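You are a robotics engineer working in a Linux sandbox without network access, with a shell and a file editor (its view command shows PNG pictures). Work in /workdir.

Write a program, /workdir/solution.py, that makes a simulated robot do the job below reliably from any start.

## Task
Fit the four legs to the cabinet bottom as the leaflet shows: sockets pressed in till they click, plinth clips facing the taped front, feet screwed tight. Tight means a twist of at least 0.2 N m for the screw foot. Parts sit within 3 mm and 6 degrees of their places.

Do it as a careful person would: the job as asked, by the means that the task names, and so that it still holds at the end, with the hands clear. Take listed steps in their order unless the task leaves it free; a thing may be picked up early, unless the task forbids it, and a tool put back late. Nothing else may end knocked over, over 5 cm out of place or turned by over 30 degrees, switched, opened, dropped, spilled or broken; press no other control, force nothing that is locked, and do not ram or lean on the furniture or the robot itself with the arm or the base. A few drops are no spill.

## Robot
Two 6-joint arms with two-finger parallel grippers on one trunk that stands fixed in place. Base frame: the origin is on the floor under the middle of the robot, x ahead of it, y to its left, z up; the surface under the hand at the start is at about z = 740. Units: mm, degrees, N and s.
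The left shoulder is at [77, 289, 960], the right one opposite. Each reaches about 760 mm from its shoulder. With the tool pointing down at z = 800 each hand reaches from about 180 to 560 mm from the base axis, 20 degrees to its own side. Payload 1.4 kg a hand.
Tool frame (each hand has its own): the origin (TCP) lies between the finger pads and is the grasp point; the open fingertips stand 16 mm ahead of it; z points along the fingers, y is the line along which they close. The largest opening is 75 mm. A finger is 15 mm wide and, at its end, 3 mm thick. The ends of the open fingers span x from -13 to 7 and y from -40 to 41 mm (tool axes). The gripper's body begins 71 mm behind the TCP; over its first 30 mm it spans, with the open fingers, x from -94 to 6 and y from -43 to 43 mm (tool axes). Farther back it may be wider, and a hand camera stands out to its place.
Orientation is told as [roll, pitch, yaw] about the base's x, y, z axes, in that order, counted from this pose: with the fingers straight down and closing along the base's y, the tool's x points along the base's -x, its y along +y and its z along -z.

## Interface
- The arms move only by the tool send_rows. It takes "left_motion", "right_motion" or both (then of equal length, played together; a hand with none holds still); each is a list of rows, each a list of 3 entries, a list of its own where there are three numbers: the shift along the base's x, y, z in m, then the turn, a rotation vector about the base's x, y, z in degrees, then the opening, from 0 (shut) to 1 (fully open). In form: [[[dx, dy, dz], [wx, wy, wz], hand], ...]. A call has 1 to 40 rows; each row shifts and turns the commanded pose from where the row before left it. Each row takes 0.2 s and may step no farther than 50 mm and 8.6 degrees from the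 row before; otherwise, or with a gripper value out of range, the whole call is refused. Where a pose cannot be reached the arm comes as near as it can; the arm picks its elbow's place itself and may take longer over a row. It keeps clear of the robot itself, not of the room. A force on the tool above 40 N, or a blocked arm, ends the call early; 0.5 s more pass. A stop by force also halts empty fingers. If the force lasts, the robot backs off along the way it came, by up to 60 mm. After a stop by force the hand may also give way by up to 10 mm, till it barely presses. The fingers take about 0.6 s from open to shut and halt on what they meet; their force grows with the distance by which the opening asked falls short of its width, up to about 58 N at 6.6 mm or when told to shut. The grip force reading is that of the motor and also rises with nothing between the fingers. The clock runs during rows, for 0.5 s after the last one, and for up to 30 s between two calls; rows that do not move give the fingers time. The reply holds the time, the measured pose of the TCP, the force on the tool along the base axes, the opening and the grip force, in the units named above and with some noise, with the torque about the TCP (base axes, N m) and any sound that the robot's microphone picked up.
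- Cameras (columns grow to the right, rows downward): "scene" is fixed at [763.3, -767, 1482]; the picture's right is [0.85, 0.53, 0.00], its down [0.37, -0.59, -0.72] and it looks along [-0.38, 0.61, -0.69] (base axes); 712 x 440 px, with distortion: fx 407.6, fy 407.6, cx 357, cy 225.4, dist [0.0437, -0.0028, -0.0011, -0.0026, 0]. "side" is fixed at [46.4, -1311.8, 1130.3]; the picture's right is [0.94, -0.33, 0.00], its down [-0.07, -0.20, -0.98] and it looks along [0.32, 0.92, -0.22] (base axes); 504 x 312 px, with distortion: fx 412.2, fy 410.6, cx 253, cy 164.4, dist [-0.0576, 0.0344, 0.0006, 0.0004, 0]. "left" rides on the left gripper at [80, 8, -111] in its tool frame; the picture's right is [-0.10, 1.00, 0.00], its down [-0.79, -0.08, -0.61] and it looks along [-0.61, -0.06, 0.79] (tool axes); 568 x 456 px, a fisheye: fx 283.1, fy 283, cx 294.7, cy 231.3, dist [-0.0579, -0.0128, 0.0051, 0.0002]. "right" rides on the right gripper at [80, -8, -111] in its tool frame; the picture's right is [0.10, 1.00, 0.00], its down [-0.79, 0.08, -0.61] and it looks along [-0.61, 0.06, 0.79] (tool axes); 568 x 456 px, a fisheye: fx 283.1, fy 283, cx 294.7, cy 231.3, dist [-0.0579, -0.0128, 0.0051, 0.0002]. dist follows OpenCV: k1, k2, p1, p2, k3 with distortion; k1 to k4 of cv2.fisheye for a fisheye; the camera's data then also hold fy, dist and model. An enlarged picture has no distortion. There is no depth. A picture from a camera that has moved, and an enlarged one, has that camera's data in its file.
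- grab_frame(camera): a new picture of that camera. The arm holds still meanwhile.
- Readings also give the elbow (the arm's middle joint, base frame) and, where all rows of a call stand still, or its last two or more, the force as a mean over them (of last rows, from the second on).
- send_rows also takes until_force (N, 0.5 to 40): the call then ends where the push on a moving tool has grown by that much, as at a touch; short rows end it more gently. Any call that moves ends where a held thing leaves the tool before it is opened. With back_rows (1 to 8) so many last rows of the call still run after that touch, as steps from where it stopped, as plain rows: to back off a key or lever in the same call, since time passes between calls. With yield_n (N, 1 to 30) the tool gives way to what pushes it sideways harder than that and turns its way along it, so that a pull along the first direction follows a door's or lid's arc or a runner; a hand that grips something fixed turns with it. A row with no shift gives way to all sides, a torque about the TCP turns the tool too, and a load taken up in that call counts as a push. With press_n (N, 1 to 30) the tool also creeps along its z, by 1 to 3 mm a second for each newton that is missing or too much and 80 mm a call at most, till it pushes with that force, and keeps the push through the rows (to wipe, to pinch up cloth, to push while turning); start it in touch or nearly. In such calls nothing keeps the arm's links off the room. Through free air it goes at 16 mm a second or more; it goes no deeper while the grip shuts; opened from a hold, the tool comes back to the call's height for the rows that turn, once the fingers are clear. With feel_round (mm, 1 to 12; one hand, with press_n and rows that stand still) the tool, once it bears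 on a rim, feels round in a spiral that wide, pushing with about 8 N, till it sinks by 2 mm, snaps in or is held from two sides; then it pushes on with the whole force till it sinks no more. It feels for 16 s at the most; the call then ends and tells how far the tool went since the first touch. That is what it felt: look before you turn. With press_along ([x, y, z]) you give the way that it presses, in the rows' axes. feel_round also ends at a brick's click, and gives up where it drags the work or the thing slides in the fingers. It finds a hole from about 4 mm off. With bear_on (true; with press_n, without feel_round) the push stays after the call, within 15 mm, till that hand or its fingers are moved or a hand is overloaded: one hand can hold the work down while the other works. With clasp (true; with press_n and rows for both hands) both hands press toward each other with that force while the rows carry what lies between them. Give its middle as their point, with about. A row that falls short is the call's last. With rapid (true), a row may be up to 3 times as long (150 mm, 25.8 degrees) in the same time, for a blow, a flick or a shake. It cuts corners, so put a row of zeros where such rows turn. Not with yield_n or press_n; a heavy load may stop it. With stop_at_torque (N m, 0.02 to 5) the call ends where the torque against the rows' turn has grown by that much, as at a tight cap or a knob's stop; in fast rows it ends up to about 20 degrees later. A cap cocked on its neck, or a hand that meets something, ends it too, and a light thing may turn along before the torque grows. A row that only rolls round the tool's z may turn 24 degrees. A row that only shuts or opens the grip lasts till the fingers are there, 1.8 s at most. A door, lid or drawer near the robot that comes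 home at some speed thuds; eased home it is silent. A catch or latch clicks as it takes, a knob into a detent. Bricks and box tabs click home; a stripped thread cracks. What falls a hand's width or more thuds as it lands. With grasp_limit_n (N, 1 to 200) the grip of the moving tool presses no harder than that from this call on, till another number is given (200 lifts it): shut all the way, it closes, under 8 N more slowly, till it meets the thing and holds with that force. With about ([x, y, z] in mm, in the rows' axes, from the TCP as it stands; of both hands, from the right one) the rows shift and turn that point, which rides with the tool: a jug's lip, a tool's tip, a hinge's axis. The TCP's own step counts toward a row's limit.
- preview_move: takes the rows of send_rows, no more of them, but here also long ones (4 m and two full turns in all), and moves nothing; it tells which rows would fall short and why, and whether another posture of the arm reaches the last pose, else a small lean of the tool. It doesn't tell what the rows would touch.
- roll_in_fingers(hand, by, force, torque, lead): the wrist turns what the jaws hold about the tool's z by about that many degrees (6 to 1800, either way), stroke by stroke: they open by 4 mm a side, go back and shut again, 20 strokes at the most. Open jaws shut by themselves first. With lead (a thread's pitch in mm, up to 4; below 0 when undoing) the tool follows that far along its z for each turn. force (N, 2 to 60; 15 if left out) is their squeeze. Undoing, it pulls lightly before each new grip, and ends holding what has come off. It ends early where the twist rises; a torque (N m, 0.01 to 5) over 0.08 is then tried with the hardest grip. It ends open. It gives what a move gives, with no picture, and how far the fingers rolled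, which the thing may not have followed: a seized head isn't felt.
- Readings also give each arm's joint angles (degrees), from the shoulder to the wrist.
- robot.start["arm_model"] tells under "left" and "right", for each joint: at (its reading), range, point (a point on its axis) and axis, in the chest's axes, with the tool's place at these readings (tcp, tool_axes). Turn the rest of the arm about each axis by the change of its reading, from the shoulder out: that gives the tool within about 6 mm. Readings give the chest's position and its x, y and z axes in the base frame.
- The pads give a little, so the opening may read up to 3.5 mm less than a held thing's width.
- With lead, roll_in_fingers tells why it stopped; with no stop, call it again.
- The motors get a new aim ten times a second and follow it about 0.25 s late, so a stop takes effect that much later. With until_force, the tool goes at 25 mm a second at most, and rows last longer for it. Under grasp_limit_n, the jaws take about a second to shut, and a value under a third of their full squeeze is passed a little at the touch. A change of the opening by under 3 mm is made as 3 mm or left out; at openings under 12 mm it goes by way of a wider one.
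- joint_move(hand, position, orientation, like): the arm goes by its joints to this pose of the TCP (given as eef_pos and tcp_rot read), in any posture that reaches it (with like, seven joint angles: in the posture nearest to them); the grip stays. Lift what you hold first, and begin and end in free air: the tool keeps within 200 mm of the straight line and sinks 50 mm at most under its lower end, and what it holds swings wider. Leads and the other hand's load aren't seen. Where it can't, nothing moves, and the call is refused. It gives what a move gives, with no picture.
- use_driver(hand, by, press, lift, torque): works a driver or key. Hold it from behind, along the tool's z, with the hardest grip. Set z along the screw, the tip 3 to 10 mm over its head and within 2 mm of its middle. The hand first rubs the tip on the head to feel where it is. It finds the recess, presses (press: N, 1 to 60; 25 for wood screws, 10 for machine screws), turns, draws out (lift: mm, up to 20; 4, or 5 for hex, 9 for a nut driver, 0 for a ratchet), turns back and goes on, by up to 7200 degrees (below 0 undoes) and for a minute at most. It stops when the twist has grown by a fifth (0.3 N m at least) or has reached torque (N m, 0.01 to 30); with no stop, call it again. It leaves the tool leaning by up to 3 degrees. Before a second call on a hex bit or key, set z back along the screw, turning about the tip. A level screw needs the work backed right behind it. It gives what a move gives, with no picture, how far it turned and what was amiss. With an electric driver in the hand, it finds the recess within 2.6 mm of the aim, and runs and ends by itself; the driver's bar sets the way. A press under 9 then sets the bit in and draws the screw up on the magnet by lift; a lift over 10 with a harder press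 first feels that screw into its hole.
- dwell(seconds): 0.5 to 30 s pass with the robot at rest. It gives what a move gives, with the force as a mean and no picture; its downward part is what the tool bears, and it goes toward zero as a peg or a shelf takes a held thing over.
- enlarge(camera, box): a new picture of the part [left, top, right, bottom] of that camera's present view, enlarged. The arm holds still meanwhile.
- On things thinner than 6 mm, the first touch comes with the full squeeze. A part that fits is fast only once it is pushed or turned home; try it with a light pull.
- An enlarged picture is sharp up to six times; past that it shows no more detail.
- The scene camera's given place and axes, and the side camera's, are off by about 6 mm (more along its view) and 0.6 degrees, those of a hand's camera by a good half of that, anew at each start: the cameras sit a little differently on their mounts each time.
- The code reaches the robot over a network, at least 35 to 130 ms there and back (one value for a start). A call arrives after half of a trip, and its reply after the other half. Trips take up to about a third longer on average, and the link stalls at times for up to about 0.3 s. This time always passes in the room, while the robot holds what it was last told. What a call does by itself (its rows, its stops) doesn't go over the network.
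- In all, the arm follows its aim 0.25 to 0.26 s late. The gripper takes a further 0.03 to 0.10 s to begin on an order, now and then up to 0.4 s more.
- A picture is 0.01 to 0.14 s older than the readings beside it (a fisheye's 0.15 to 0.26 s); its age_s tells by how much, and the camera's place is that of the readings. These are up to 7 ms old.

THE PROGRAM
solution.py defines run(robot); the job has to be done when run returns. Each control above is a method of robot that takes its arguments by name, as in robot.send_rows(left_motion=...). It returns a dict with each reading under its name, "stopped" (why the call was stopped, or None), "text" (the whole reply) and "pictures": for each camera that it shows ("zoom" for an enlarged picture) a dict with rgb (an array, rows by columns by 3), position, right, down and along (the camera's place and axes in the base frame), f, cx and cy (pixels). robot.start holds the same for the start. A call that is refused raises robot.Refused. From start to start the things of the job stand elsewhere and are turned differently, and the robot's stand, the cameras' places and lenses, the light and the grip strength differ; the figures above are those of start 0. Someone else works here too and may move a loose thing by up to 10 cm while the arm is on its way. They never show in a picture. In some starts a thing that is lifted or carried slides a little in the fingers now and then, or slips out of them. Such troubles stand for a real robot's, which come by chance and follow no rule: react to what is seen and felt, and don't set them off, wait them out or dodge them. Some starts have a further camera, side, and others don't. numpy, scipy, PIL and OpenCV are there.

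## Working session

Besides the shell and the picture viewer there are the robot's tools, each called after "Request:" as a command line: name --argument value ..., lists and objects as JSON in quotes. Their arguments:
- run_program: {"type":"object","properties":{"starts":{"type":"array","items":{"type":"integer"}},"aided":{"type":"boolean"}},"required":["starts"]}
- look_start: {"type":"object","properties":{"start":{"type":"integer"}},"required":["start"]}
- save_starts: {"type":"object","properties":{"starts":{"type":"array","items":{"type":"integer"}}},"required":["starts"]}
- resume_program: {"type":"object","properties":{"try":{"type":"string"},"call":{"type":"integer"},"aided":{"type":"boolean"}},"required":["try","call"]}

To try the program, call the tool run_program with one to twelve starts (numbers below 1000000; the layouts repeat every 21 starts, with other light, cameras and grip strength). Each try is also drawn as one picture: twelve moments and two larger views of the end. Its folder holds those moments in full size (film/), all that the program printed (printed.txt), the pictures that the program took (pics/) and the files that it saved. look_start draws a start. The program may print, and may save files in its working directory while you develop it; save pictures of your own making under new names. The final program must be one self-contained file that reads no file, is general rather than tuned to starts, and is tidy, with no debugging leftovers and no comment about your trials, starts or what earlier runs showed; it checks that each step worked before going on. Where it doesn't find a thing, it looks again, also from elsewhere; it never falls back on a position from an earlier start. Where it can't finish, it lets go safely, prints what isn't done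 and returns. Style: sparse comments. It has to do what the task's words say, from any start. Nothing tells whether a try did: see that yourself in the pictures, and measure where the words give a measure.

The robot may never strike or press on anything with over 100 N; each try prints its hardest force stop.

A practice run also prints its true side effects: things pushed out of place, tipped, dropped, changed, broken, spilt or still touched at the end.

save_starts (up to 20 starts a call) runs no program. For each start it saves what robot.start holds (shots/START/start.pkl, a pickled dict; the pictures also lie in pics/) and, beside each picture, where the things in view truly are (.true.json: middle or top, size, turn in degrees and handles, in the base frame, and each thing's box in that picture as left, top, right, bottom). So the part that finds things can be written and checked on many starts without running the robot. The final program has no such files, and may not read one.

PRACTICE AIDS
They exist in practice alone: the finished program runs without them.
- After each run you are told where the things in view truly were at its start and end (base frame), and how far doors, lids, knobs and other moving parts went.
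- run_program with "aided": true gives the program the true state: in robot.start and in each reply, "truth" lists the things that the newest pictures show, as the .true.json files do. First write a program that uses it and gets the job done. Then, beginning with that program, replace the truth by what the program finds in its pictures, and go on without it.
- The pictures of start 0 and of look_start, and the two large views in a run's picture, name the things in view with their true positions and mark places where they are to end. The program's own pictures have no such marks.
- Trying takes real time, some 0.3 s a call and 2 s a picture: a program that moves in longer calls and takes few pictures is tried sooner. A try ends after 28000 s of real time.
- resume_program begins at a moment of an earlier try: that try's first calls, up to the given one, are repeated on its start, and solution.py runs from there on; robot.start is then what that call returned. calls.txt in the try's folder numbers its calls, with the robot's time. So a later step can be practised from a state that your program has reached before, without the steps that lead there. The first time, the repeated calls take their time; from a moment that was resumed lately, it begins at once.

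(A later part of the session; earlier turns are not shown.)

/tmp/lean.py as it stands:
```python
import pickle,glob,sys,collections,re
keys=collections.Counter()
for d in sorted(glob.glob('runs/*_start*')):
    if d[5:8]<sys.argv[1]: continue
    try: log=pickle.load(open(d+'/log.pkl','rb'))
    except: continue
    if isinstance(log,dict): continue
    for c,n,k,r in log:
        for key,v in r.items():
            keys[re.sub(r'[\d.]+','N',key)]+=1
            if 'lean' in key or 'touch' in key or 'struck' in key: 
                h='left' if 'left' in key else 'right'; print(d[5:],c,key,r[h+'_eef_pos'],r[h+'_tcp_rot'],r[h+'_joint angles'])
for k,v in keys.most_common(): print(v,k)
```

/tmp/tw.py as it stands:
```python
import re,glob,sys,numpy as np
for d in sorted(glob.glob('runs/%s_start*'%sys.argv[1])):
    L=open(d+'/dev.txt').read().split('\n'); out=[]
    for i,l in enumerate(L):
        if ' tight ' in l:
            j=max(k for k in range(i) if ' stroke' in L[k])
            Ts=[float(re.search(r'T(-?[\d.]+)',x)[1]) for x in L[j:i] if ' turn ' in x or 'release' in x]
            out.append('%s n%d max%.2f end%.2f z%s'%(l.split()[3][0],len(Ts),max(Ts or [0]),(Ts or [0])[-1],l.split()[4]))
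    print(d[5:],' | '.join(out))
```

Request:
run_program --starts '[41,69,72,74,75,79,81,87,88,91,98,101]'

```text
start 41: the program ran to its end; ended at 1357 s after 565 calls; force stops 0; side effects: none; picture: runs/032_start41/film.png
truly, at the start (base frame, mm): bottom panel middle [468.0, -2.0, 749.0], turned 4.0 degrees; leg tube middle [315.0, -294.0, 797.0], turned 52.0 degrees; leg tube middle [277.0, -214.0, 788.0], turned 164.0 degrees; leg tube middle [622.0, -343.0, 788.0], turned 26.0 degrees; leg tube middle [634.0, -280.0, 788.0], turned 37.0 degrees; plinth clip middle [335.0, 367.0, 759.0], turned 128.0 degrees; plinth clip middle [345.0, 285.0, 759.0], turned -94.0 degrees; leg socket middle [580.0, 383.0, 767.0], turned 42.0 degrees; leg socket middle [529.0, 286.0, 770.0], turned -42.0 degrees; leg socket middle [446.0, 373.0, 770.0], turned -94.0 degrees; leg socket middle [439.0, 278.0, 770.0], turned -94.0 degrees; screw foot middle [341.0, -360.0, 771.0], turned 0.0 degrees; screw foot middle [436.0, -464.0, 764.0], turned -177.0 degrees; screw foot middle [433.0, -354.0, 771.0], turned 23.0 degrees; screw foot middle [534.0, -391.0, 771.0], turned -90.0 degrees; leg board middle [435.0, -310.0, 749.0], turned -90.0 degrees
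truly, at the end (base frame, mm): bottom panel middle [462.0, 2.0, 749.0], turned 3.0 degrees; leg tube middle [558.0, -97.0, 810.0], turned 3.0 degrees; leg tube middle [548.0, 111.0, 810.0], turned -117.0 degrees; leg tube middle [375.0, -106.0, 810.0], turned 4.0 degrees; leg tube middle [364.0, 102.0, 810.0], turned 122.0 degrees; plinth clip middle [559.0, -103.0, 795.0], turned 3.0 degrees; plinth clip middle [375.0, -111.0, 796.0], turned 3.0 degrees; leg socket middle [364.0, 102.0, 767.0], turned 3.0 degrees; leg socket middle [375.0, -106.0, 767.0], turned 3.0 degrees; leg socket middle [559.0, -97.0, 767.0], turned -177.0 degrees; leg socket middle [548.0, 111.0, 767.0], turned -177.0 degrees; screw foot middle [364.0, 103.0, 862.0], turned 13.0 degrees; screw foot middle [548.0, 111.0, 862.0], turned -13.0 degrees; screw foot middle [375.0, -105.0, 862.0], turned 57.0 degrees; screw foot middle [558.0, -97.0, 862.0], turned -46.0 degrees; socket board middle [450.0, 313.0, 750.0], turned -94.0 degrees
All four legs are fitted.

start 69: the program ran to its end; ended at 1539 s after 657 calls; force stops 0; side effects: none; picture: runs/032_start69/film.png
truly, at the start (base frame, mm): bottom panel middle [472.0, 24.0, 749.0], turned -85.0 degrees; leg tube middle [389.0, -195.0, 797.0], turned -90.0 degrees; leg tube middle [453.0, -195.0, 797.0], turned -90.0 degrees; leg tube middle [517.0, -195.0, 797.0], turned -90.0 degrees; leg tube middle [696.0, -208.0, 756.0], turned -98.0 degrees; plinth clip middle [380.0, 377.0, 759.0], turned -85.0 degrees; plinth clip middle [389.0, 283.0, 759.0], turned -85.0 degrees; leg socket middle [572.0, 395.0, 770.0], turned -85.0 degrees; leg socket middle [581.0, 301.0, 770.0], turned -85.0 degrees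; leg socket middle [475.0, 386.0, 770.0], turned -85.0 degrees; leg socket middle [484.0, 292.0, 770.0], turned -85.0 degrees; screw foot middle [362.0, -265.0, 771.0], turned -30.0 degrees; screw foot middle [584.0, -443.0, 762.0], turned -1.0 degrees; screw foot middle [518.0, -275.0, 771.0], turned -90.0 degrees; screw foot middle [584.0, -341.0, 771.0], turned -90.0 degrees; socket board middle [488.0, 327.0, 750.0], turned -85.0 degrees
truly, at the end (base frame, mm): bottom panel middle [472.0, 24.0, 749.0], turned -85.0 degrees; leg tube middle [568.0, 124.0, 810.0], turned -86.0 degrees; leg tube middle [583.0, -59.0, 810.0], turned -84.0 degrees; leg tube middle [376.0, -76.0, 810.0], turned -85.0 degrees; leg tube middle [361.0, 106.0, 810.0], turned 154.0 degrees; plinth clip middle [356.0, 105.0, 796.0], turned -84.0 degrees; plinth clip middle [371.0, -77.0, 796.0], turned -84.0 degrees; leg socket middle [361.0, 107.0, 767.0], turned 95.0 degrees; leg socket middle [376.0, -77.0, 767.0], turned -85.0 degrees; leg socket middle [568.0, 124.0, 767.0], turned -85.0 degrees; leg socket middle [583.0, -59.0, 767.0], turned -85.0 degrees; screw foot middle [568.0, 124.0, 862.0], turned 41.0 degrees; screw foot middle [361.0, 106.0, 862.0], turned 82.0 degrees; screw foot middle [583.0, -59.0, 862.0], turned -58.0 degrees; screw foot middle [376.0, -76.0, 862.0], turned -45.0 degrees; socket board middle [488.0, 327.0, 750.0], turned -85.0 degrees
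All four legs are fitted.

start 72: the program ran to its end; ended at 1389 s after 590 calls; force stops 0; side effects: none; picture: runs/032_start72/film.png
truly, at the start (base frame, mm): bottom panel middle [517.0, 52.0, 749.0], turned 78.0 degrees; leg tube middle [389.0, -195.0, 797.0], turned -90.0 degrees; leg tube middle [435.0, -271.0, 797.0], turned 132.0 degrees; leg tube middle [603.0, -278.0, 797.0], turned -96.0 degrees; leg tube middle [684.0, -211.0, 788.0], turned -16.0 degrees; plinth clip middle [371.0, 408.0, 759.0], turned -104.0 degrees; plinth clip middle [370.0, 322.0, 759.0], turned -95.0 degrees; leg socket middle [569.0, 401.0, 770.0], turned -95.0 degrees; leg socket middle [562.0, 307.0, 770.0], turned -95.0 degrees; leg socket middle [472.0, 409.0, 770.0], turned -95.0 degrees; leg socket middle [464.0, 314.0, 770.0], turned -95.0 degrees; screw foot middle [352.0, -304.0, 771.0], turned 44.0 degrees; screw foot middle [452.0, -341.0, 771.0], turned -90.0 degrees; screw foot middle [518.0, -275.0, 771.0], turned -90.0 degrees; screw foot middle [542.0, -360.0, 771.0], turned -125.0 degrees; socket board middle [475.0, 349.0, 750.0], turned -95.0 degrees
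truly, at the end (base frame, mm): bottom panel middle [516.0, 51.0, 749.0], turned 78.0 degrees; leg tube middle [637.0, 119.0, 810.0], turned -42.0 degrees; leg tube middle [433.0, 163.0, 810.0], turned 138.0 degrees; leg tube middle [598.0, -61.0, 810.0], turned -100.0 degrees; leg tube middle [395.0, -17.0, 810.0], turned 19.0 degrees; plinth clip middle [603.0, -62.0, 796.0], turned 76.0 degrees; plinth clip middle [642.0, 118.0, 796.0], turned 78.0 degrees; leg socket middle [598.0, -61.0, 767.0], turned -102.0 degrees; leg socket middle [637.0, 119.0, 767.0], turned -102.0 degrees; leg socket middle [395.0, -17.0, 767.0], turned -102.0 degrees; leg socket middle [434.0, 163.0, 767.0], turned -102.0 degrees; screw foot middle [637.0, 119.0, 862.0], turned 117.0 degrees; screw foot middle [395.0, -17.0, 862.0], turned -45.0 degrees; screw foot middle [433.0, 163.0, 862.0], turned -42.0 degrees; screw foot middle [598.0, -61.0, 862.0], turned -86.0 degrees; socket board middle [475.0, 349.0, 750.0], turned -95.0 degrees
All four legs are fitted.

start 74: the program ran to its end; ended at 1416 s after 615 calls; force stops 0; side effects: none; picture: runs/032_start74/film.png
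truly, at the start (base frame, mm): bottom panel middle [502.0, 75.0, 749.0], turned -93.0 degrees; leg tube middle [389.0, -195.0, 797.0], turned -90.0 degrees; leg tube middle [459.0, -236.0, 797.0], turned 93.0 degrees; leg tube middle [548.0, -252.0, 797.0], turned 76.0 degrees; leg tube middle [665.0, -139.0, 788.0], turned -31.0 degrees; plinth clip middle [375.0, 410.0, 759.0], turned -89.0 degrees; plinth clip middle [360.0, 311.0, 759.0], turned 64.0 degrees; leg socket middle [568.0, 414.0, 770.0], turned -89.0 degrees; leg socket middle [570.0, 319.0, 770.0], turned -89.0 degrees; leg socket middle [470.0, 412.0, 770.0], turned -89.0 degrees; leg socket middle [454.0, 306.0, 770.0], turned 25.0 degrees; screw foot middle [394.0, -320.0, 771.0], turned -24.0 degrees; screw foot middle [488.0, -470.0, 762.0], turned -96.0 degrees; screw foot middle [479.0, -313.0, 771.0], turned 95.0 degrees; screw foot middle [588.0, -410.0, 764.0], turned -24.0 degrees; socket board middle [479.0, 352.0, 750.0], turned -89.0 degrees
truly, at the end (base frame, mm): bottom panel middle [501.0, 74.0, 749.0], turned -93.0 degrees; leg tube middle [610.0, 161.0, 810.0], turned -32.0 degrees; leg tube middle [402.0, 172.0, 810.0], turned 148.0 degrees; leg tube middle [599.0, -23.0, 810.0], turned 90.0 degrees; leg tube middle [392.0, -12.0, 810.0], turned -35.0 degrees; plinth clip middle [396.0, 172.0, 796.0], turned -91.0 degrees; plinth clip middle [387.0, -12.0, 796.0], turned -93.0 degrees; leg socket middle [600.0, -23.0, 767.0], turned -93.0 degrees; leg socket middle [392.0, -12.0, 767.0], turned -93.0 degrees; leg socket middle [610.0, 161.0, 767.0], turned -93.0 degrees; leg socket middle [402.0, 172.0, 767.0], turned -93.0 degrees; screw foot middle [402.0, 172.0,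 862.0], turned 9.0 degrees; screw foot middle [609.0, 161.0, 862.0], turned -51.0 degrees; screw foot middle [599.0, -23.0, 863.0], turned 107.0 degrees; screw foot middle [392.0, -11.0, 862.0], turned 71.0 degrees; socket board middle [479.0, 352.0, 750.0], turned -89.0 degrees
All four legs are fitted.

start 75: the program ran to its end; ended at 1443 s after 577 calls; force stops 0; side effects: none; picture: runs/032_start75/film.png
truly, at the start (base frame, mm): bottom panel middle [484.0, -45.0, 749.0], turned -82.0 degrees; leg tube middle [389.0, -295.0, 797.0], turned -90.0 degrees; leg tube middle [327.0, -415.0, 788.0], turned 9.0 degrees; leg tube middle [640.0, -372.0, 788.0], turned 53.0 degrees; leg tube middle [678.0, -305.0, 788.0], turned 72.0 degrees; plinth clip middle [415.0, 307.0, 759.0], turned -86.0 degrees; plinth clip middle [422.0, 212.0, 759.0], turned -86.0 degrees; leg socket middle [608.0, 320.0, 770.0], turned -86.0 degrees; leg socket middle [614.0, 226.0, 770.0], turned -86.0 degrees; leg socket middle [510.0, 314.0, 770.0], turned -86.0 degrees; leg socket middle [516.0, 219.0, 770.0], turned -86.0 degrees; screw foot middle [386.0, -375.0, 771.0], turned -90.0 degrees; screw foot middle [478.0, -473.0, 771.0], turned 136.0 degrees; screw foot middle [510.0, -355.0, 771.0], turned 126.0 degrees; screw foot middle [594.0, -473.0, 771.0], turned -5.0 degrees; leg board middle [485.0, -360.0, 749.0], turned -90.0 degrees
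truly, at the end (base frame, mm): bottom panel middle [466.0, -39.0, 749.0], turned -83.0 degrees; leg tube middle [581.0, -117.0, 810.0], turned -21.0 degrees; leg tube middle [374.0, -143.0, 810.0], turned -23.0 degrees; leg tube middle [558.0, 65.0, 810.0], turned 100.0 degrees; leg tube middle [352.0, 40.0, 810.0], turned 157.0 degrees; plinth clip middle [346.0, 40.0, 796.0], turned -83.0 degrees; plinth clip middle [368.0, -144.0, 795.0], turned -81.0 degrees; leg socket middle [581.0, -117.0, 767.0], turned -83.0 degrees; leg socket middle [352.0, 40.0, 767.0], turned -83.0 degrees; leg socket middle [558.0, 65.0, 767.0], turned -83.0 degrees; leg socket middle [374.0, -143.0, 767.0], turned -83.0 degrees; screw foot middle [374.0, -143.0, 862.0], turned -41.0 degrees; screw foot middle [559.0, 66.0, 862.0], turned 165.0 degrees; screw foot middle [580.0, -117.0, 863.0], turned 155.0 degrees; screw foot middle [352.0, 40.0, 862.0], turned 85.0 degrees; leg board middle [485.0, -360.0, 749.0], turned -90.0 degrees
All four legs are fitted.

start 79: the program ran to its end; ended at 1373 s after 580 calls; force stops 0; side effects: none; picture: runs/032_start79/film.png
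truly, at the start (base frame, mm): bottom panel middle [485.0, -3.0, 749.0], turned -82.0 degrees; leg tube middle [389.0, -245.0, 797.0], turned -90.0 degrees; leg tube middle [453.0, -245.0, 797.0], turned -90.0 degrees; leg tube middle [386.0, -307.0, 797.0], turned -166.0 degrees; leg tube middle [652.0, -194.0, 788.0], turned 154.0 degrees; plinth clip middle [378.0, 338.0, 759.0], turned -89.0 degrees; plinth clip middle [380.0, 243.0, 759.0], turned -89.0 degrees; leg socket middle [586.0, 355.0, 770.0], turned 23.0 degrees; leg socket middle [572.0, 245.0, 770.0], turned -89.0 degrees; leg socket middle [473.0, 339.0, 770.0], turned -89.0 degrees; leg socket middle [474.0, 244.0, 770.0], turned -89.0 degrees; screw foot middle [460.0, -353.0, 771.0], turned 177.0 degrees; screw foot middle [450.0, -448.0, 764.0], turned -180.0 degrees; screw foot middle [601.0, -389.0, 771.0], turned 73.0 degrees; screw foot middle [513.0, -515.0, 762.0], turned -87.0 degrees; socket board middle [482.0, 279.0, 750.0], turned -89.0 degrees
truly, at the end (base frame, mm): bottom panel middle [484.0, -2.0, 749.0], turned -82.0 degrees; leg tube middle [574.0, 103.0, 810.0], turned -80.0 degrees; leg tube middle [394.0, -108.0, 810.0], turned -81.0 degrees; leg tube middle [600.0, -79.0, 810.0], turned 156.0 degrees; leg tube middle [369.0, 74.0, 810.0], turned -144.0 degrees; plinth clip middle [389.0, -109.0, 796.0], turned -82.0 degrees; plinth clip middle [363.0, 73.0, 796.0], turned -82.0 degrees; leg socket middle [368.0, 74.0, 767.0], turned -82.0 degrees; leg socket middle [394.0, -108.0, 767.0], turned -82.0 degrees; leg socket middle [574.0, 103.0, 767.0], turned -82.0 degrees; leg socket middle [600.0, -79.0, 767.0], turned -82.0 degrees; screw foot middle [394.0,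 -108.0, 862.0], turned -137.0 degrees; screw foot middle [574.0, 103.0, 862.0], turned -27.0 degrees; screw foot middle [369.0, 74.0, 862.0], turned 157.0 degrees; screw foot middle [599.0, -79.0, 862.0], turned -18.0 degrees; leg board middle [485.0, -310.0, 749.0], turned -90.0 degrees
All four legs are fitted.

start 81: the program ran to its end; ended at 1353 s after 578 calls; force stops 0; side effects: none; picture: runs/032_start81/film.png
truly, at the start (base frame, mm): bottom panel middle [530.0, -61.0, 749.0], turned -92.0 degrees; leg tube middle [389.0, -295.0, 797.0], turned -90.0 degrees; leg tube middle [453.0, -295.0, 797.0], turned -90.0 degrees; leg tube middle [397.0, -436.0, 797.0], turned 76.0 degrees; leg tube middle [642.0, -356.0, 788.0], turned -93.0 degrees; plinth clip middle [393.0, 323.0, 759.0], turned -90.0 degrees; plinth clip middle [394.0, 228.0, 759.0], turned -90.0 degrees; leg socket middle [602.0, 335.0, 770.0], turned -76.0 degrees; leg socket middle [595.0, 211.0, 770.0], turned -48.0 degrees; leg socket middle [488.0, 324.0, 770.0], turned -90.0 degrees; leg socket middle [489.0, 229.0, 770.0], turned -90.0 degrees; screw foot middle [386.0, -375.0, 771.0], turned -90.0 degrees; screw foot middle [489.0, -555.0, 762.0], turned 103.0 degrees; screw foot middle [474.0, -401.0, 771.0], turned 162.0 degrees; screw foot middle [584.0, -441.0, 771.0], turned -90.0 degrees; socket board middle [496.0, 264.0, 750.0], turned -90.0 degrees
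truly, at the end (base frame, mm): bottom panel middle [529.0, -61.0, 749.0], turned -92.0 degrees; leg tube middle [421.0, -149.0, 810.0], turned -92.0 degrees; leg tube middle [429.0, 35.0, 810.0], turned -93.0 degrees; leg tube middle [629.0, -157.0, 810.0], turned 150.0 degrees; leg tube middle [637.0, 27.0, 811.0], turned -31.0 degrees; plinth clip middle [423.0, 35.0, 796.0], turned -92.0 degrees; plinth clip middle [415.0, -149.0, 796.0], turned -92.0 degrees; leg socket middle [421.0, -149.0, 767.0], turned -92.0 degrees; leg socket middle [429.0, 35.0, 767.0], turned -92.0 degrees; leg socket middle [629.0, -157.0, 767.0], turned -92.0 degrees; leg socket middle [636.0, 27.0, 767.0], turned -92.0 degrees; screw foot middle [421.0, -149.0, 862.0], turned -22.0 degrees; screw foot middle [629.0, -157.0, 862.0], turned 152.0 degrees; screw foot middle [429.0, 36.0, 863.0], turned -147.0 degrees; screw foot middle [637.0, 27.0, 863.0], turned -61.0 degrees; leg board middle [485.0, -360.0, 749.0], turned -90.0 degrees
All four legs are fitted.

start 87: the program ran to its end; ended at 1300 s after 541 calls; force stops 0; side effects: none; picture: runs/032_start87/film.png
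truly, at the start (base frame, mm): bottom panel middle [468.0, 3.0, 749.0], turned -81.0 degrees; leg tube middle [339.0, -245.0, 797.0], turned -90.0 degrees; leg tube middle [407.0, -313.0, 797.0], turned 91.0 degrees; leg tube middle [633.0, -332.0, 788.0], turned 148.0 degrees; leg tube middle [631.0, -296.0, 756.0], turned -85.0 degrees; plinth clip middle [341.0, 389.0, 759.0], turned -99.0 degrees; plinth clip middle [326.0, 296.0, 759.0], turned -99.0 degrees; leg socket middle [532.0, 360.0, 770.0], turned -99.0 degrees; leg socket middle [517.0, 266.0, 770.0], turned -99.0 degrees; leg socket middle [435.0, 375.0, 770.0], turned -99.0 degrees; leg socket middle [428.0, 267.0, 770.0], turned 127.0 degrees; screw foot middle [316.0, -351.0, 771.0], turned 41.0 degrees; screw foot middle [402.0, -391.0, 771.0], turned -90.0 degrees; screw foot middle [468.0, -325.0, 771.0], turned -90.0 degrees; screw foot middle [486.0, -506.0, 762.0], turned -57.0 degrees; socket board middle [433.0, 314.0, 750.0], turned -99.0 degrees
truly, at the end (base frame, mm): bottom panel middle [467.0, 3.0, 749.0], turned -81.0 degrees; leg tube middle [556.0, 110.0, 810.0], turned -21.0 degrees; leg tube middle [583.0, -72.0, 810.0], turned 159.0 degrees; leg tube middle [379.0, -104.0, 810.0], turned -143.0 degrees; leg tube middle [351.0, 78.0, 810.0], turned -143.0 degrees; plinth clip middle [373.0, -105.0, 795.0], turned -82.0 degrees; plinth clip middle [345.0, 77.0, 796.0], turned -83.0 degrees; leg socket middle [584.0, -72.0, 767.0], turned -81.0 degrees; leg socket middle [351.0, 78.0, 767.0], turned -81.0 degrees; leg socket middle [556.0, 110.0, 767.0], turned -81.0 degrees; leg socket middle [379.0, -104.0, 767.0], turned 99.0 degrees; screw foot middle [351.0, 77.0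, 862.0], turned 51.0 degrees; screw foot middle [556.0, 110.0, 862.0], turned -64.0 degrees; screw foot middle [379.0, -104.0, 862.0], turned -35.0 degrees; screw foot middle [583.0, -72.0, 863.0], turned -11.0 degrees; socket board middle [434.0, 316.0, 750.0], turned -99.0 degrees
All four legs are fitted.

start 88: the program ran to its end; ended at 1360 s after 587 calls; force stops 0; side effects: none; picture: runs/032_start88/film.png
truly, at the start (base frame, mm): bottom panel middle [455.0, -19.0, 749.0], turned -81.0 degrees; leg tube middle [340.0, -254.0, 797.0], turned -90.0 degrees; leg tube middle [404.0, -254.0, 797.0], turned -90.0 degrees; leg tube middle [468.0, -255.0, 797.0], turned -90.0 degrees; leg tube middle [554.0, -305.0, 797.0], turned -134.0 degrees; plinth clip middle [362.0, 332.0, 759.0], turned -76.0 degrees; plinth clip middle [385.0, 240.0, 759.0], turned -76.0 degrees; leg socket middle [586.0, 377.0, 767.0], turned 10.0 degrees; leg socket middle [572.0, 286.0, 770.0], turned -76.0 degrees; leg socket middle [481.0, 354.0, 770.0], turned 82.0 degrees; leg socket middle [477.0, 263.0, 770.0], turned -76.0 degrees; screw foot middle [313.0, -358.0, 771.0], turned 81.0 degrees; screw foot middle [402.0, -400.0, 771.0], turned -90.0 degrees; screw foot middle [468.0, -335.0, 771.0], turned -90.0 degrees; screw foot middle [476.0, -469.0, 764.0], turned 165.0 degrees; leg board middle [435.0, -319.0, 749.0], turned -90.0 degrees
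truly, at the end (base frame, mm): bottom panel middle [453.0, -17.0, 749.0], turned -81.0 degrees; leg tube middle [542.0, 89.0, 810.0], turned -23.0 degrees; leg tube middle [364.0, -124.0, 810.0], turned -82.0 degrees; leg tube middle [337.0, 58.0, 810.0], turned -79.0 degrees; leg tube middle [570.0, -93.0, 810.0], turned -139.0 degrees; plinth clip middle [332.0, 57.0, 796.0], turned -81.0 degrees; plinth clip middle [358.0, -124.0, 796.0], turned -83.0 degrees; leg socket middle [337.0, 58.0, 767.0], turned -81.0 degrees; leg socket middle [364.0, -124.0, 767.0], turned -81.0 degrees; leg socket middle [542.0, 89.0, 767.0], turned 99.0 degrees; leg socket middle [570.0, -93.0, 767.0], turned -81.0 degrees; screw foot middle [337.0, 58.0, 862.0], turned 111.0 degrees; screw foot middle [364.0, -123.0, 862.0], turned -16.0 degrees; screw foot middle [570.0, -93.0, 862.0], turned -12.0 degrees; screw foot middle [542.0, 89.0, 862.0], turned -47.0 degrees; leg board middle [435.0, -319.0, 749.0], turned -90.0 degrees
All four legs are fitted.

start 91: the program ran to its end; ended at 1398 s after 590 calls; force stops 0; side effects: none; picture: runs/032_start91/film.png
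truly, at the start (base frame, mm): bottom panel middle [539.0, 3.0, 749.0], turned -87.0 degrees; leg tube middle [389.0, -245.0, 797.0], turned -90.0 degrees; leg tube middle [453.0, -321.0, 797.0], turned -165.0 degrees; leg tube middle [327.0, -241.0, 788.0], turned -107.0 degrees; leg tube middle [701.0, -247.0, 756.0], turned 89.0 degrees; plinth clip middle [426.0, 360.0, 759.0], turned -85.0 degrees; plinth clip middle [434.0, 266.0, 759.0], turned -85.0 degrees; leg socket middle [618.0, 378.0, 770.0], turned -85.0 degrees; leg socket middle [626.0, 283.0, 770.0], turned -85.0 degrees; leg socket middle [505.0, 382.0, 770.0], turned 136.0 degrees; leg socket middle [529.0, 274.0, 770.0], turned -85.0 degrees; screw foot middle [351.0, -389.0, 771.0], turned -49.0 degrees; screw foot middle [489.0, -405.0, 771.0], turned -179.0 degrees; screw foot middle [518.0, -325.0, 771.0], turned -90.0 degrees; screw foot middle [518.0, -518.0, 762.0], turned -169.0 degrees; leg board middle [485.0, -310.0, 749.0], turned -90.0 degrees
truly, at the end (base frame, mm): bottom panel middle [538.0, 4.0, 749.0], turned -87.0 degrees; leg tube middle [438.0, -94.0, 810.0], turned -87.0 degrees; leg tube middle [646.0, -83.0, 810.0], turned -148.0 degrees; leg tube middle [636.0, 101.0, 810.0], turned -87.0 degrees; leg tube middle [429.0, 90.0, 810.0], turned 93.0 degrees; plinth clip middle [433.0, -93.0, 796.0], turned -90.0 degrees; plinth clip middle [423.0, 89.0, 796.0], turned -87.0 degrees; leg socket middle [438.0, -94.0, 767.0], turned -87.0 degrees; leg socket middle [429.0, 90.0, 767.0], turned -87.0 degrees; leg socket middle [646.0, -83.0, 767.0], turned -87.0 degrees; leg socket middle [636.0, 101.0, 767.0], turned -87.0 degrees; screw foot middle [429.0, 90.0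, 862.0], turned 93.0 degrees; screw foot middle [636.0, 101.0, 862.0], turned -146.0 degrees; screw foot middle [438.0, -94.0, 862.0], turned -41.0 degrees; screw foot middle [646.0, -83.0, 862.0], turned -110.0 degrees; leg board middle [485.0, -310.0, 749.0], turned -90.0 degrees
All four legs are fitted.

start 98: the program ran to its end; ended at 1241 s after 528 calls; force stops 0; side effects: none; picture: runs/032_start98/film.png
truly, at the start (base frame, mm): bottom panel middle [385.0, 47.0, 749.0], turned 92.0 degrees; leg tube middle [289.0, -195.0, 797.0], turned -90.0 degrees; leg tube middle [343.0, -254.0, 797.0], turned 173.0 degrees; leg tube middle [542.0, -320.0, 788.0], turned 55.0 degrees; leg tube middle [498.0, -152.0, 797.0], turned 128.0 degrees; plinth clip middle [287.0, 437.0, 759.0], turned 111.0 degrees; plinth clip middle [290.0, 328.0, 759.0], turned -88.0 degrees; leg socket middle [480.0, 428.0, 770.0], turned -88.0 degrees; leg socket middle [483.0, 333.0, 770.0], turned -88.0 degrees; leg socket middle [393.0, 416.0, 770.0], turned 5.0 degrees; leg socket middle [385.0, 330.0, 770.0], turned -88.0 degrees; screw foot middle [248.0, -261.0, 771.0], turned -107.0 degrees; screw foot middle [382.0, -376.0, 771.0], turned 164.0 degrees; screw foot middle [418.0, -275.0, 771.0], turned -90.0 degrees; screw foot middle [464.0, -374.0, 771.0], turned -79.0 degrees; leg board middle [385.0, -260.0, 749.0], turned -90.0 degrees
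truly, at the end (base frame, mm): bottom panel middle [385.0, 47.0, 749.0], turned 91.0 degrees; leg tube middle [486.0, 142.0, 810.0], turned -30.0 degrees; leg tube middle [282.0, -47.0, 810.0], turned 154.0 degrees; leg tube middle [279.0, 137.0, 810.0], turned 89.0 degrees; leg tube middle [491.0, -42.0, 810.0], turned 154.0 degrees; plinth clip middle [492.0, 142.0, 795.0], turned 91.0 degrees; plinth clip middle [496.0, -42.0, 796.0], turned 88.0 degrees; leg socket middle [283.0, -47.0, 767.0], turned -89.0 degrees; leg socket middle [491.0, -42.0, 767.0], turned -89.0 degrees; leg socket middle [486.0, 142.0, 767.0], turned 91.0 degrees; leg socket middle [278.0, 137.0, 767.0], turned -89.0 degrees; screw foot middle [486.0, 142.0, 862.0], turned 14.0 degrees; screw foot middle [282.0, -47.0, 862.0], turned -110.0 degrees; screw foot middle [279.0, 137.0, 862.0], turned -9.0 degrees; screw foot middle [491.0, -42.0, 862.0], turned -48.0 degrees; socket board middle [392.0, 366.0, 750.0], turned -88.0 degrees
All four legs are fitted.

start 101: the program ran to its end; ended at 1833 s after 740 calls; force stops 0; side effects: none; picture: runs/032_start101/film.png
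truly, at the start (base frame, mm): bottom panel middle [535.0, 11.0, 749.0], turned -93.0 degrees; leg tube middle [396.0, -249.0, 797.0], turned -6.0 degrees; leg tube middle [503.0, -245.0, 797.0], turned -90.0 degrees; leg tube middle [439.0, -379.0, 797.0], turned 179.0 degrees; leg tube middle [714.0, -170.0, 788.0], turned 52.0 degrees; plinth clip middle [460.0, 379.0, 759.0], turned -97.0 degrees; plinth clip middle [448.0, 285.0, 759.0], turned -97.0 degrees; leg socket middle [702.0, 363.0, 763.0], turned -106.0 degrees; leg socket middle [668.0, 232.0, 767.0], turned -59.0 degrees; leg socket middle [554.0, 367.0, 770.0], turned -97.0 degrees; leg socket middle [542.0, 272.0, 770.0], turned -97.0 degrees; screw foot middle [637.0, -341.0, 771.0], turned 5.0 degrees; screw foot middle [518.0, -451.0, 762.0], turned 130.0 degrees; screw foot middle [550.0, -330.0, 771.0], turned 26.0 degrees; screw foot middle [615.0, -519.0, 762.0], turned -72.0 degrees; leg board middle [535.0, -310.0, 749.0], turned -90.0 degrees
truly, at the end (base frame, mm): bottom panel middle [535.0, 11.0, 749.0], turned -93.0 degrees; leg tube middle [644.0, 98.0, 810.0], turned 27.0 degrees; leg tube middle [634.0, -86.0, 810.0], turned -95.0 degrees; leg tube middle [436.0, 108.0, 810.0], turned -153.0 degrees; leg tube middle [427.0, -75.0, 810.0], turned 28.0 degrees; plinth clip middle [421.0, -75.0, 796.0], turned -92.0 degrees; plinth clip middle [431.0, 110.0, 796.0], turned -95.0 degrees; leg socket middle [426.0, -75.0, 767.0], turned -93.0 degrees; leg socket middle [436.0, 108.0, 767.0], turned -93.0 degrees; leg socket middle [644.0, 97.0, 767.0], turned -93.0 degrees; leg socket middle [634.0, -86.0, 767.0], turned -93.0 degrees; screw foot middle [436.0, 108.0, 862.0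], turned 88.0 degrees; screw foot middle [644.0, 98.0, 862.0], turned -166.0 degrees; screw foot middle [634.0, -86.0, 862.0], turned 87.0 degrees; screw foot middle [427.0, -76.0, 862.0], turned -2.0 degrees; leg board middle [535.0, -310.0, 749.0], turned -90.0 degrees
All four legs are fitted.
```

```bash
cd /workdir; for d in runs/032_start*; do echo $d; grep -E '>>>|TRACE' $d/dev.txt | grep -v 'All four'; done; python3 /tmp/tw.py 032 | tail -14; grep -h JOINT runs/032_start*/dev.txt | cut -c1-110; python3 /tmp/lean.py 032 | tail
```

```text
runs/032_start101
 114  248 >>> socket at (92, 104): it lies differently in the fingers.
 139  305 >>> socket at (-92, -104): none can be reached.
 157  364 >>> socket at (-92, -104): none can be reached.
 175  422 >>> socket at (-92, -104): none can be reached.
 191  472 >>> socket at (-92, -104): none can be reached.
 209  530 >>> socket at (-92, -104): none can be reached.
 225  580 >>> socket at (-92, -104): none can be reached.
runs/032_start41
runs/032_start69
 150  298 >>> tube at (92, 104): it lies differently in the fingers.
 214  412 >>> tube at (-92, -104): it has to be taken anew.
runs/032_start72
 221  407 >>> clip at (92, -104): it is not where it was.
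runs/032_start74
 437  943 >>> foot at (-92, -104): it is not where it was.
runs/032_start75
  88  194 >>> socket at (92, 104): it does not go in.
 100  222 >>> socket at (92, 104): it does not go in.
 104  228 >>> socket at (92, 104): the seat does not show where it was.
 166  367 >>> socket at (-92, -104): the grasp missed.
 169  379 >>> socket at (-92, -104): it is not where it was.
runs/032_start79
runs/032_start81
runs/032_start87
runs/032_start88
 214  416 >>> clip at (92, -104): it is not where it was.
runs/032_start91
runs/032_start98
 133  250 >>> socket at (-92, 104): it lies differently in the fingers.
 142  268 >>> socket at (-92, 104): it does not go in.
 159  295 >>> tube at (92, -104): it lies differently in the fingers.
032_start101 T n51 max0.79 end0.79 z0.1 | T n63 max0.60 end0.60 z0.0 | T n37 max0.54 end0.54 z0.1 | T n38 max0.65 end0.65 z0.0
032_start41 T n54 max0.55 end0.55 z0.0 | T n47 max0.69 end0.69 z0.2 | T n45 max0.63 end0.63 z0.0 | T n44 max0.58 end0.58 z0.0
032_start69 T n49 max0.73 end0.73 z0.0 | T n42 max0.65 end0.65 z0.2 | T n35 max0.61 end0.61 z0.2 | T n42 max0.62 end0.62 z0.2
032_start72 T n49 max0.65 end0.65 z0.0 | T n50 max0.59 end0.59 z0.1 | T n44 max0.57 end0.57 z0.0 | T n41 max0.57 end0.57 z0.2
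032_start74 T n47 max0.62 end0.62 z0.1 | T n61 max0.63 end0.63 z0.0 | T n39 max0.58 end0.58 z0.0 | T n41 max0.65 end0.65 z0.0
032_start75 T n46 max0.62 end0.62 z0.1 | T n44 max0.72 end0.72 z0.0 | T n35 max0.56 end0.56 z0.2 | T n38 max0.61 end0.61 z0.2
032_start79 T n48 max0.61 end0.61 z0.1 | T n43 max0.63 end0.63 z0.1 | T n37 max0.62 end0.62 z0.2 | T n36 max0.55 end0.55 z0.3
032_start81 T n61 max0.65 end0.65 z0.0 | T n51 max0.60 end0.60 z0.1 | T n41 max0.59 end0.59 z0.2 | T n37 max0.57 end0.57 z0.2
032_start87 T n46 max0.57 end0.57 z0.1 | T n45 max0.61 end0.61 z0.2 | T n38 max0.61 end0.61 z0.3 | T n42 max0.61 end0.61 z0.0
032_start88 T n48 max0.70 end0.70 z0.2 | T n46 max0.58 end0.58 z0.2 | T n38 max0.57 end0.57 z0.2 | T n41 max0.58 end0.58 z0.0
032_start91 T n56 max0.71 end0.71 z0.2 | T n54 max0.56 end0.56 z0.1 | T n39 max0.56 end0.56 z0.1 | T n32 max0.60 end0.60 z0.2
032_start98 T n35 max0.63 end0.63 z0.3 | T n42 max0.73 end0.73 z0.2 | T n36 max0.63 end0.63 z0.2 | T n39 max0.62 end0.62 z0.0
 440 1025  JOINT False [  0.2  -0.2  15.3  -0.3   0.3 -40.7] F[-1.8  0.4 -1. ] T0.02 w55.4
 518 1240  JOINT False [  0.3  -0.1  15.4  -0.8   0.1 -39.8] F[1.3 0.1 1.2] T0.02 w55.2
 609 1467  JOINT False [ -0.1  -0.   15.6  -0.1  -0.4 -39.2] F[-5.3 -7.3 -2.9] T0.06 w55.1
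 674 1642  JOINT False [ -0.8  -0.4  16.2   0.   -0.4 -39.9] F[ 0.8 -0.3 -0.5] T-0.05 w56.6
 281  565  JOINT False [ -0.5   0.2  15.8  -0.6   0.6 -41. ] F[2.1 0.6 0.2] T0.02 w55.9
 361  776  JOINT False [  0.1   0.5  15.5  -0.   -0.3 -39.4] F[-2.  -1.4 -0.1] T-0.01 w55.1
 433  985  JOINT False [ -0.9   0.1  16.6  -0.5   0.1 -38.5] F[-1.6 -0.7  0.2] T-0.01 w56.4
 503 1172  JOINT False [ -0.7  -0.5  16.4  -0.5  -0.5 -39.9] F[ 0.2  0.1 -0.3] T0.07 w55.7
 290  559  JOINT False [ -0.7  -0.2  16.   -0.5   0.4 -39.6] F[-5.6 -2.6 -1. ] T0.01 w55.6
 367  782  JOINT False [ -4.1   2.9  14.   -0.5  -1.1 -39.8] F[ 1.2 -1.6 -0.1] T0.05 w56.2
 374  793  JOINT False [ -0.7   0.6  15.7  -0.7   1.2 -39.4] F[-3.3  1.  -1.5] T0.04 w56.2
 442  993  JOINT False [ -1.2  -0.4  16.6  -1.    0.2 -41.3] F[-2.4 -3.3 -2.3] T0.07 w56.4
 502 1175  JOINT False [ -0.8  -0.6  16.2  -0.3  -0.4 -40.9] F[-0.6 -2.1 -1.8] T-0.02 w55.1
 309  585  JOINT False [ -0.6   0.4  16.1  -0.2  -0.4 -37.8] F[-1.2  0.2 -0.7] T0.02 w56.4
 386  803  JOINT False [ -0.6  -0.4  16.    0.   -0.4 -40.8] F[-4.  -2.6 -1.6] T0.03 w55.1
 463 1019  JOINT False [ -0.8  -0.2  16.    0.2   0.2 -39.7] F[0.3 1.  2.2] T-0.03 w54.9
 533 1206  JOINT False [ -1.4  -0.3  16.9  -0.7   0.2 -38.8] F[0.9 0.2 0.5] T0.02 w56.6
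 284  520  JOINT False [ -1.    1.4  16.7  -0.5  -1.1 -38.5] F[-11.1   0.5  -2.9] T0.08 w55.5
 358  729  JOINT False [  4.8  -0.4  18.   -0.5  -0.3 -40.2] F[ 0.3 -0.1  0.2] T-0.03 w56.4
 365  740  JOINT False [ -0.4  -0.   15.7  -0.3  -0.5 -39.8] F[-2.5 -2.8 -0.7] T0.04 w56.4
 462  987  JOINT False [ -0.5  -0.3  15.8   0.3  -0.5 -39.7] F[ 0.1 -0.1 -1.2] T0.05 w56.2
 543 1206  JOINT False [ -1.   -0.6  16.4   0.2  -0.4 -40.3] F[-0.8 -1.4 -0.4] T-0.03 w55.0
 323  672  JOINT False [ -0.9   0.   16.   -0.8  -0.2 -39.1] F[2.3 0.7 1. ] T-0.03 w56.4
 392  874  JOINT False [ -1.1  -0.3  16.1   0.4  -1.3 -39.1] F[-2.6 -2.3 -0.4] T0.10 w55.7
 461 1079  JOINT False [ -1.4   0.   16.9  -0.8  -0.2 -39.6] F[-2.4 -1.3 -1.8] T0.01 w55.2
 522 1262  JOINT False [ -0.6  -0.4  15.9  -0.2  -0.1 -38.6] F[-3.5 -6.6 -2.8] T0.11 w55.2
 267  507  JOINT False [ -0.9  -0.   16.   -1.2  -0.2 -39.4] F[-2.2 -1.6 -1.1] T-0.02 w56.2
 343  727  JOINT False [ -0.8  -0.4  16.   -0.2  -0.2 -36.6] F[ 0.4  0.  -0.9] T0.01 w56.6
 415  933  JOINT False [ -1.3  -0.1  16.8  -0.8   0.1 -39. ] F[ 0.7 -0.6 -0.3] T0.02 w56.6
 475 1104  JOINT False [ -0.6  -0.5  16.   -0.   -0.5 -40.1] F[-2.  -1.  -0.2] T0.03 w56.6
 282  539  JOINT False [ -0.9  -0.1  16.1  -0.4  -1.  -37.6] F[-2.6 -2.2 -0.7] T0.02 w55.1
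 368  774  JOINT False [ -0.7  -0.   16.   -0.3  -0.5 -39.4] F[ 7.5  1.5 -0.6] T0.09 w56.4
 445  974  JOINT False [ -0.7  -0.4  16.1   0.   -0.5 -41.3] F[0.9 1.  1.1] T0.09 w56.4
 512 1164  JOINT False [ -0.9   0.2  16.5  -0.   -0.1 -39.7] F[-1.1  0.4 -0.8] T0.03 w55.8
 278  524  JOINT False [ -1.3  -0.2  16.4  -0.9   0.3 -39.8] F[-5.4 -2.4 -0.7] T-0.01 w55.9
 346  726  JOINT False [ -0.5  -0.4  16.    0.   -0.1 -39.6] F[-3.3 -2.9 -1.1] T0.00 w56.4
 421  937  JOINT False [ -1.   -0.2  16.4  -1.1  -0.3 -40.5] F[-2.3 -2.5 -0.4] T0.04 w55.1
 482 1115  JOINT False [ -0.8  -0.7  16.6  -0.1  -0.1 -40.8] F[-0.3 -1.6 -1.2] T-0.02 w55.6
 278  528  JOINT False [ -0.8  -0.1  15.9  -0.2   0.5 -39. ] F[4.9 1.9 1.5] T-0.02 w56.1
 351  730  JOINT False [ -1.4  -0.8  16.2   0.2  -1.1 -40. ] F[-0.7 -1.2 -0.8] T-0.03 w55.0
 422  927  JOINT False [ -1.5  -0.   17.1  -0.2  -0.4 -37.5] F[ 0.5 -0.1  0.9] T0.03 w55.9
 486 1105  JOINT False [ -2.   -4.9  18.6  -1.3  -0.4 -37.5] F[-0.1  0.1 -0.6] T0.00 w55.6
 493 1116  JOINT False [ -1.6  -0.2  17.5  -0.3  -0.1 -38. ] F[-0.1 -0.4 -0.8] T0.03 w55.6
 500 1126  JOINT False [ -2.7  -0.3  15.7  -1.   -0.3 -38.1] F[4.9 4.9 1.6] T0.06 w55.6
 290  582  JOINT False [ -0.3  -0.1  15.8  -0.1   0.4 -37.4] F[-2.  -1.4 -0.7] T0.03 w56.0
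 386  829  JOINT False [ -0.6   0.5  16.1  -0.1   0.3 -39.1] F[-3.4 -0.6 -2.2] T0.00 w56.6
 465 1039  JOINT False [ -1.5  -0.3  16.9  -0.6  -0.5 -39.2] F[-1.7 -1.7 -0.2] T0.03 w56.6
 528 1221  JOINT False [ -0.7  -0.4  16.   -0.3   0.2 -39.1] F[-2.1 -3.4 -1.6] T0.04 w56.6
 275  496  JOINT False [ -0.9   0.8  16.2  -0.2  -0.2 -39. ] F[ 1.7 -0.9 -0.1] T0.03 w55.0
 338  678  JOINT False [ -0.8  -0.1  16.1   0.    0.1 -43.1] F[-4.  -3.3 -2.2] T0.05 w55.8
 405  868  JOINT False [ -0.9  -0.6  16.4  -0.3   0.4 -40.5] F[-1.2 -1.1 -0.9] T0.02 w56.6
 471 1058  JOINT False [ -0.4  -0.1  15.7   0.1   0.5 -42. ] F[1.2 0.8 1.9] T-0.02 w55.8
3413 left_mean force
3413 right_mean force
3019 right joints allow a turn about the tool's z of
2810 left joints allow a turn about the tool's z of
769 N times; it has an f, cx and cy of its own
624 stops so far
550 taken
48 heard
3 stopped in row N (left hand)
1 stopped in row N (right hand)
```

```bash
cd /workdir && grep -v '   turn' runs/032_start75/dev.txt | grep -E ' panel |== |>>>|!|sink|press|seat ' | cut -c1-190 | head -90
```

```text
  73  154 panel [ 0.3  0.3  0.   0.   0.  -0. ] 0.98
  73  154 == socket (92, 104) real 373
  81  176  seat [-2.   1.7 -0.3  0.   0.  -0.1] 0.95 [-1.9  2.   0.4  0.1  0.3 -0.1]
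  86  183    ! stopped in row 4 (left hand): the arm was blocked; the commanded pose is now the measured  
  87  192    ! stopped in row 35 (left hand): the arm was blocked; the commanded pose is now the measured 
  87  192  sink False [-0.1 -0.3 13.6 -0.  -0.   0.4] -> [-2.7 -4.8  5.3 -1.3  0.1 -1.2] calls 3 F[0.3 0.7 0.4] T-0.06 w37.2
  88  194 >>> socket at (92, 104): it does not go in.
  90  195  seat False 0.96 [-11.    8.6   0.8   0.    0.1   0. ]
  96  211  sink True [ 0.2 -0.5 14.7 -0.2 -0.2  0.3] -> [ -7.9 -10.2   3.8  -2.9   0.1  -2.6] calls 3 F[-4.7  1.5  9.5] T-0.04 w37.2
  99  221    ! stopped in row 10 (left hand): the arm was blocked; the commanded pose is now the measured 
  99  221  press False (112.2 104.8 24.8 y176.5 l9.4) F[-5.2  5.1  0.7] T-0.03 w37.2
 100  222 >>> socket at (92, 104): it does not go in.
 102  224  seat False 0.81 [-16.4   5.5   0.4  -0.    0.2  -1.3]
 104  228 panel [-17.    5.1   0.    0.    0.   -1. ] 0.98
 104  228 >>> socket at (92, 104): the seat does not show where it was.
 106  232  seat [-2.3  1.4 -0.5  0.   0.  -0.3] 0.95 [-1.9  2.   0.2  0.1  0.3 -0.3]
 109  237  sink True [ 0.6 -0.4 14.4 -0.1 -0.4  0.2] -> [-2.7  0.6  1.3  0.   0.3 -0.3] calls 2 F[-5.6  4.5  8.6] T-0.08 w37.2
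 111  244    ! None snap
 111  244  press True (91.0 101.7 -1.5 y179.2 l0.8) F[-1.3  1.7  1.7] T0.04 w37.2
 113  247 == socket (-92, 104) real 606
 120  262  seat [-0.7 -0.1 -0.1  0.   0.  -0.1] 0.87 [-0.9  0.1 -0.2  0.  -0.  -0.1]
 127  272  sink True [-0.3 -0.3 13.9 -0.5  0.3 -0.2] -> [-1.1  0.1  3.5  0.4  0.3 -0. ] calls 2 F[ 2.5 -0.4  8.1] T-0.06 w37.2
 128  275    ! None snap
 128  275  press True (-92.5 102.6 -0.7 y-179.9 l0.6) F[-7.6  3.8  0.2] T-0.05 w37.2
 130  278 == socket (92, -104) real 673
 137  292  seat [-0.9  0.9 -0.6  0.   0.   0.1] 0.92 [-1.1  1.  -0.4  0.1 -0.1  0.1]
 142  300  sink True [-0.1  0.  13.7 -0.1 -0.4  0.3] -> [-2.2 -0.2  4.6 -0.   0.6 -0.2] calls 2 F[ 2.3 -3.2  7.4] T0.00 w37.2
 143  303    ! None snap
 143  303  press True (91.7 -106.6 -0.4 y179.8 l0.8) F[-0.7  2.   1.9] T0.10 w37.2
 145  306 == socket (-92, -104) real 737
 166  367 >>> socket at (-92, -104): the grasp missed.
 169  379 >>> socket at (-92, -104): it is not where it was.
 193  433  seat [-0.2  1.   0.6  0.   0.  -0.1] 0.89 [-0.4  0.7  0.1  0.   0.2 -0.1]
 196  438  sink True [ 0.2 -0.3 13.4  0.2 -0.1  0.2] -> [-1.3 -1.3  4.4 -0.5  0.5 -0.2] calls 2 F[ 1.4 -0.8  7.1] T0.02 w37.2
 197  441    ! None snap
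 197  441  press True (-91.9 -105.6 -0.4 y179.8 l1.0) F[-0.9 -0.6  0.3] T0.05 w37.2
 199  444 == tube (92, 104) real 1029
 208  464  seat [-1.6  1.7  0.2  0.   0.   0. ] 0.95 [-1.4  1.6  0.2 -0.1 -0.2  0. ]
 212  470  sink True [ 0.3  0.7 27.1 -0.2  0.   0.3] -> [-0.3  0.  10.8 -0.1  0.   0. ] calls 1 F[3.7 1.7 0.8] T0.01 w30.7
 216  476 == tube (-92, 104) real 1093
 225  495  seat [-2.6  1.6  0.3  0.   0.  -0.1] 0.96 [-2.6  1.6  0.3  0.2  0.  -0.1]
 231  504  sink True [-0.7 -0.1 28.9 -0.  -0.1 -0.5] -> [-0.9 -2.   5.5 -0.2  0.2  0.1] calls 2 F[-6.6 -4.   1. ] T0.01 w30.7
 235  510 == tube (92, -104) real 1176
 244  528  seat [-0.6  1.5  1.3  0.   0.   0.1] 0.95 [-0.7  1.4  1.3 -0.   0.2  0.1]
 249  536  sink True [-0.2 -0.3 28.   0.  -0.3 -0. ] -> [-0.8 -0.2 11.1  0.   0.  -0. ] calls 1 F[-0.1  0.2 -0.1] T-0.03 w30.7
 253  542 == tube (-92, -104) real 1237
 262  561  seat [-2.1  1.1  1.3  0.   0.   0.1] 0.96 [-2.2  0.8  1.3 -0.7  0.2  0.1]
 269  571  sink True [-0.8 -0.2 27.7 -0.3 -0.1 -0. ] -> [-0.9 -1.7 10.6 -0.   0.4  0.5] calls 2 F[3.2 2.3 0.5] T-0.01 w30.7
 273  577 == clip (92, -104) real 1309
 282  597  seat [-1.3  1.1  0.8  0.   0.   0. ] 0.89 [-2.1  1.5  0.8  0.3  0.5  0.3]
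 288  606  sink True [-0.4 -1.1 77.7 -0.3 -0.4 -0.2] -> [-0.8 -0.1 58.6  0.1  0.2  0.2] calls 1 F[ 3.4 -9.5  0. ] T0.04 w41.0
 289  608  sink True [-0.8 -0.1 58.6  0.1  0.2  0.2] -> [ 0.3  1.8 40.   0.9  0.1  0.4] calls 1 F[0.7 0.1 0.5] T0.01 w41.0
 293  615 == clip (-92, -104) real 1395
 301  631  seat [-0.1 -0.4  0.4  0.   0.   0. ] 0.80 [-0.1  1.2  0.4  1.   0.   0.3]
 303  635  sink True [-0.7  0.2 77.1  0.1  0.3  0.2] -> [-0.8 -0.3 60.7 -0.1 -0.1 -0.2] calls 1 F[-0.2 -0.4  1.3] T0.02 w41.0
 304  637  sink True [-0.8 -0.3 60.7 -0.1 -0.1 -0.2] -> [ 0.2  0.3 41.9  0.3 -0.2  0.1] calls 1 F[-0.1 -0.1  0.7] T0.00 w41.0
 308  644 == foot (92, 104) real 1454
 317  663  seat [-2.   1.4  0.8  0.   0.   0. ] 0.87 [-1.9  1.3  0.8 -0.  -0.1 -0.2]
 319  667  sink True [-0.5 -0.4 22.7  0.1  0.2 -0.5] -> [-0.   0.1 15.7  0.2 -0.2  0. ] calls 1 F[-1.3 -0.4  2.7] T-0.03 w56.4
 323  672  seat [-1.3  2.1  0.6  0.   0.   0. ] 0.84 [-1.4  0.7  0.6 -0.8  0.  -0.1]
 378  848 == foot (-92, 104) real 2172
 386  865  seat [-2.4  1.1  0.1  0.   0.   0. ] 0.89 [-2.7  1.1  0.1  0.   0.2  0.1]
 388  868  sink True [ 0.3 -0.1 21.7 -0.   0.   0.2] -> [ 2.3  1.6 16.7  0.5 -1.  -0.2] calls 1 F[ 0.7 -0.3  0.7] T0.04 w55.7
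 392  874  seat [-3.9  1.1 -0.2  0.   0.   0. ] 0.85 [-2.2  0.8 -0.2 -0.2 -1.  -1. ]
 444 1050 == foot (92, -104) real 2847
 454 1070  seat [-2.2  1.3  0.9  0.   0.   0. ] 0.87 [-2.6  1.6  0.9  0.2  0.2  0. ]
 457 1074  sink True [ 0.  -0.3 20.8 -0.1  0.  -0.1] -> [-0.3 -0.7 16.  -0.2  0.   0.1] calls 1 F[-1.8 -1.3  4.6] T-0.03 w55.2
 461 1079  seat [-1.9  2.   0.1  0.   0.   0. ] 0.87 [-2.1  1.3  0.1 -0.4  0.1 -0. ]
 505 1234 == foot (-92, -104) real 3311
 514 1251  seat [-3.3  0.4  0.9  0.   0.   0. ] 0.89 [-3.4  0.8  0.9  0.2  0.1 -0.1]
 518 1257  sink True [-0.4  0.4 21.1 -0.  -0.1 -0.1] -> [ 0.4  1.5 16.   0.3 -0.4  0.2] calls 1 F[-0.7 -0.2  3.6] T0.00 w55.2
 522 1262  seat [-2.7  1.8  1.   0.   0.   0. ] 0.84 [-2.   1.3  1.  -0.3 -0.4 -0.2]
 571 1428 panel [-1.   1.   0.   0.   0.  -0.2] 0.86
 571 1428 == square (92, -104) real 3963
 573 1431 == square (-92, -104) real 3967
 577 1443 >>> All four legs are fitted.
```

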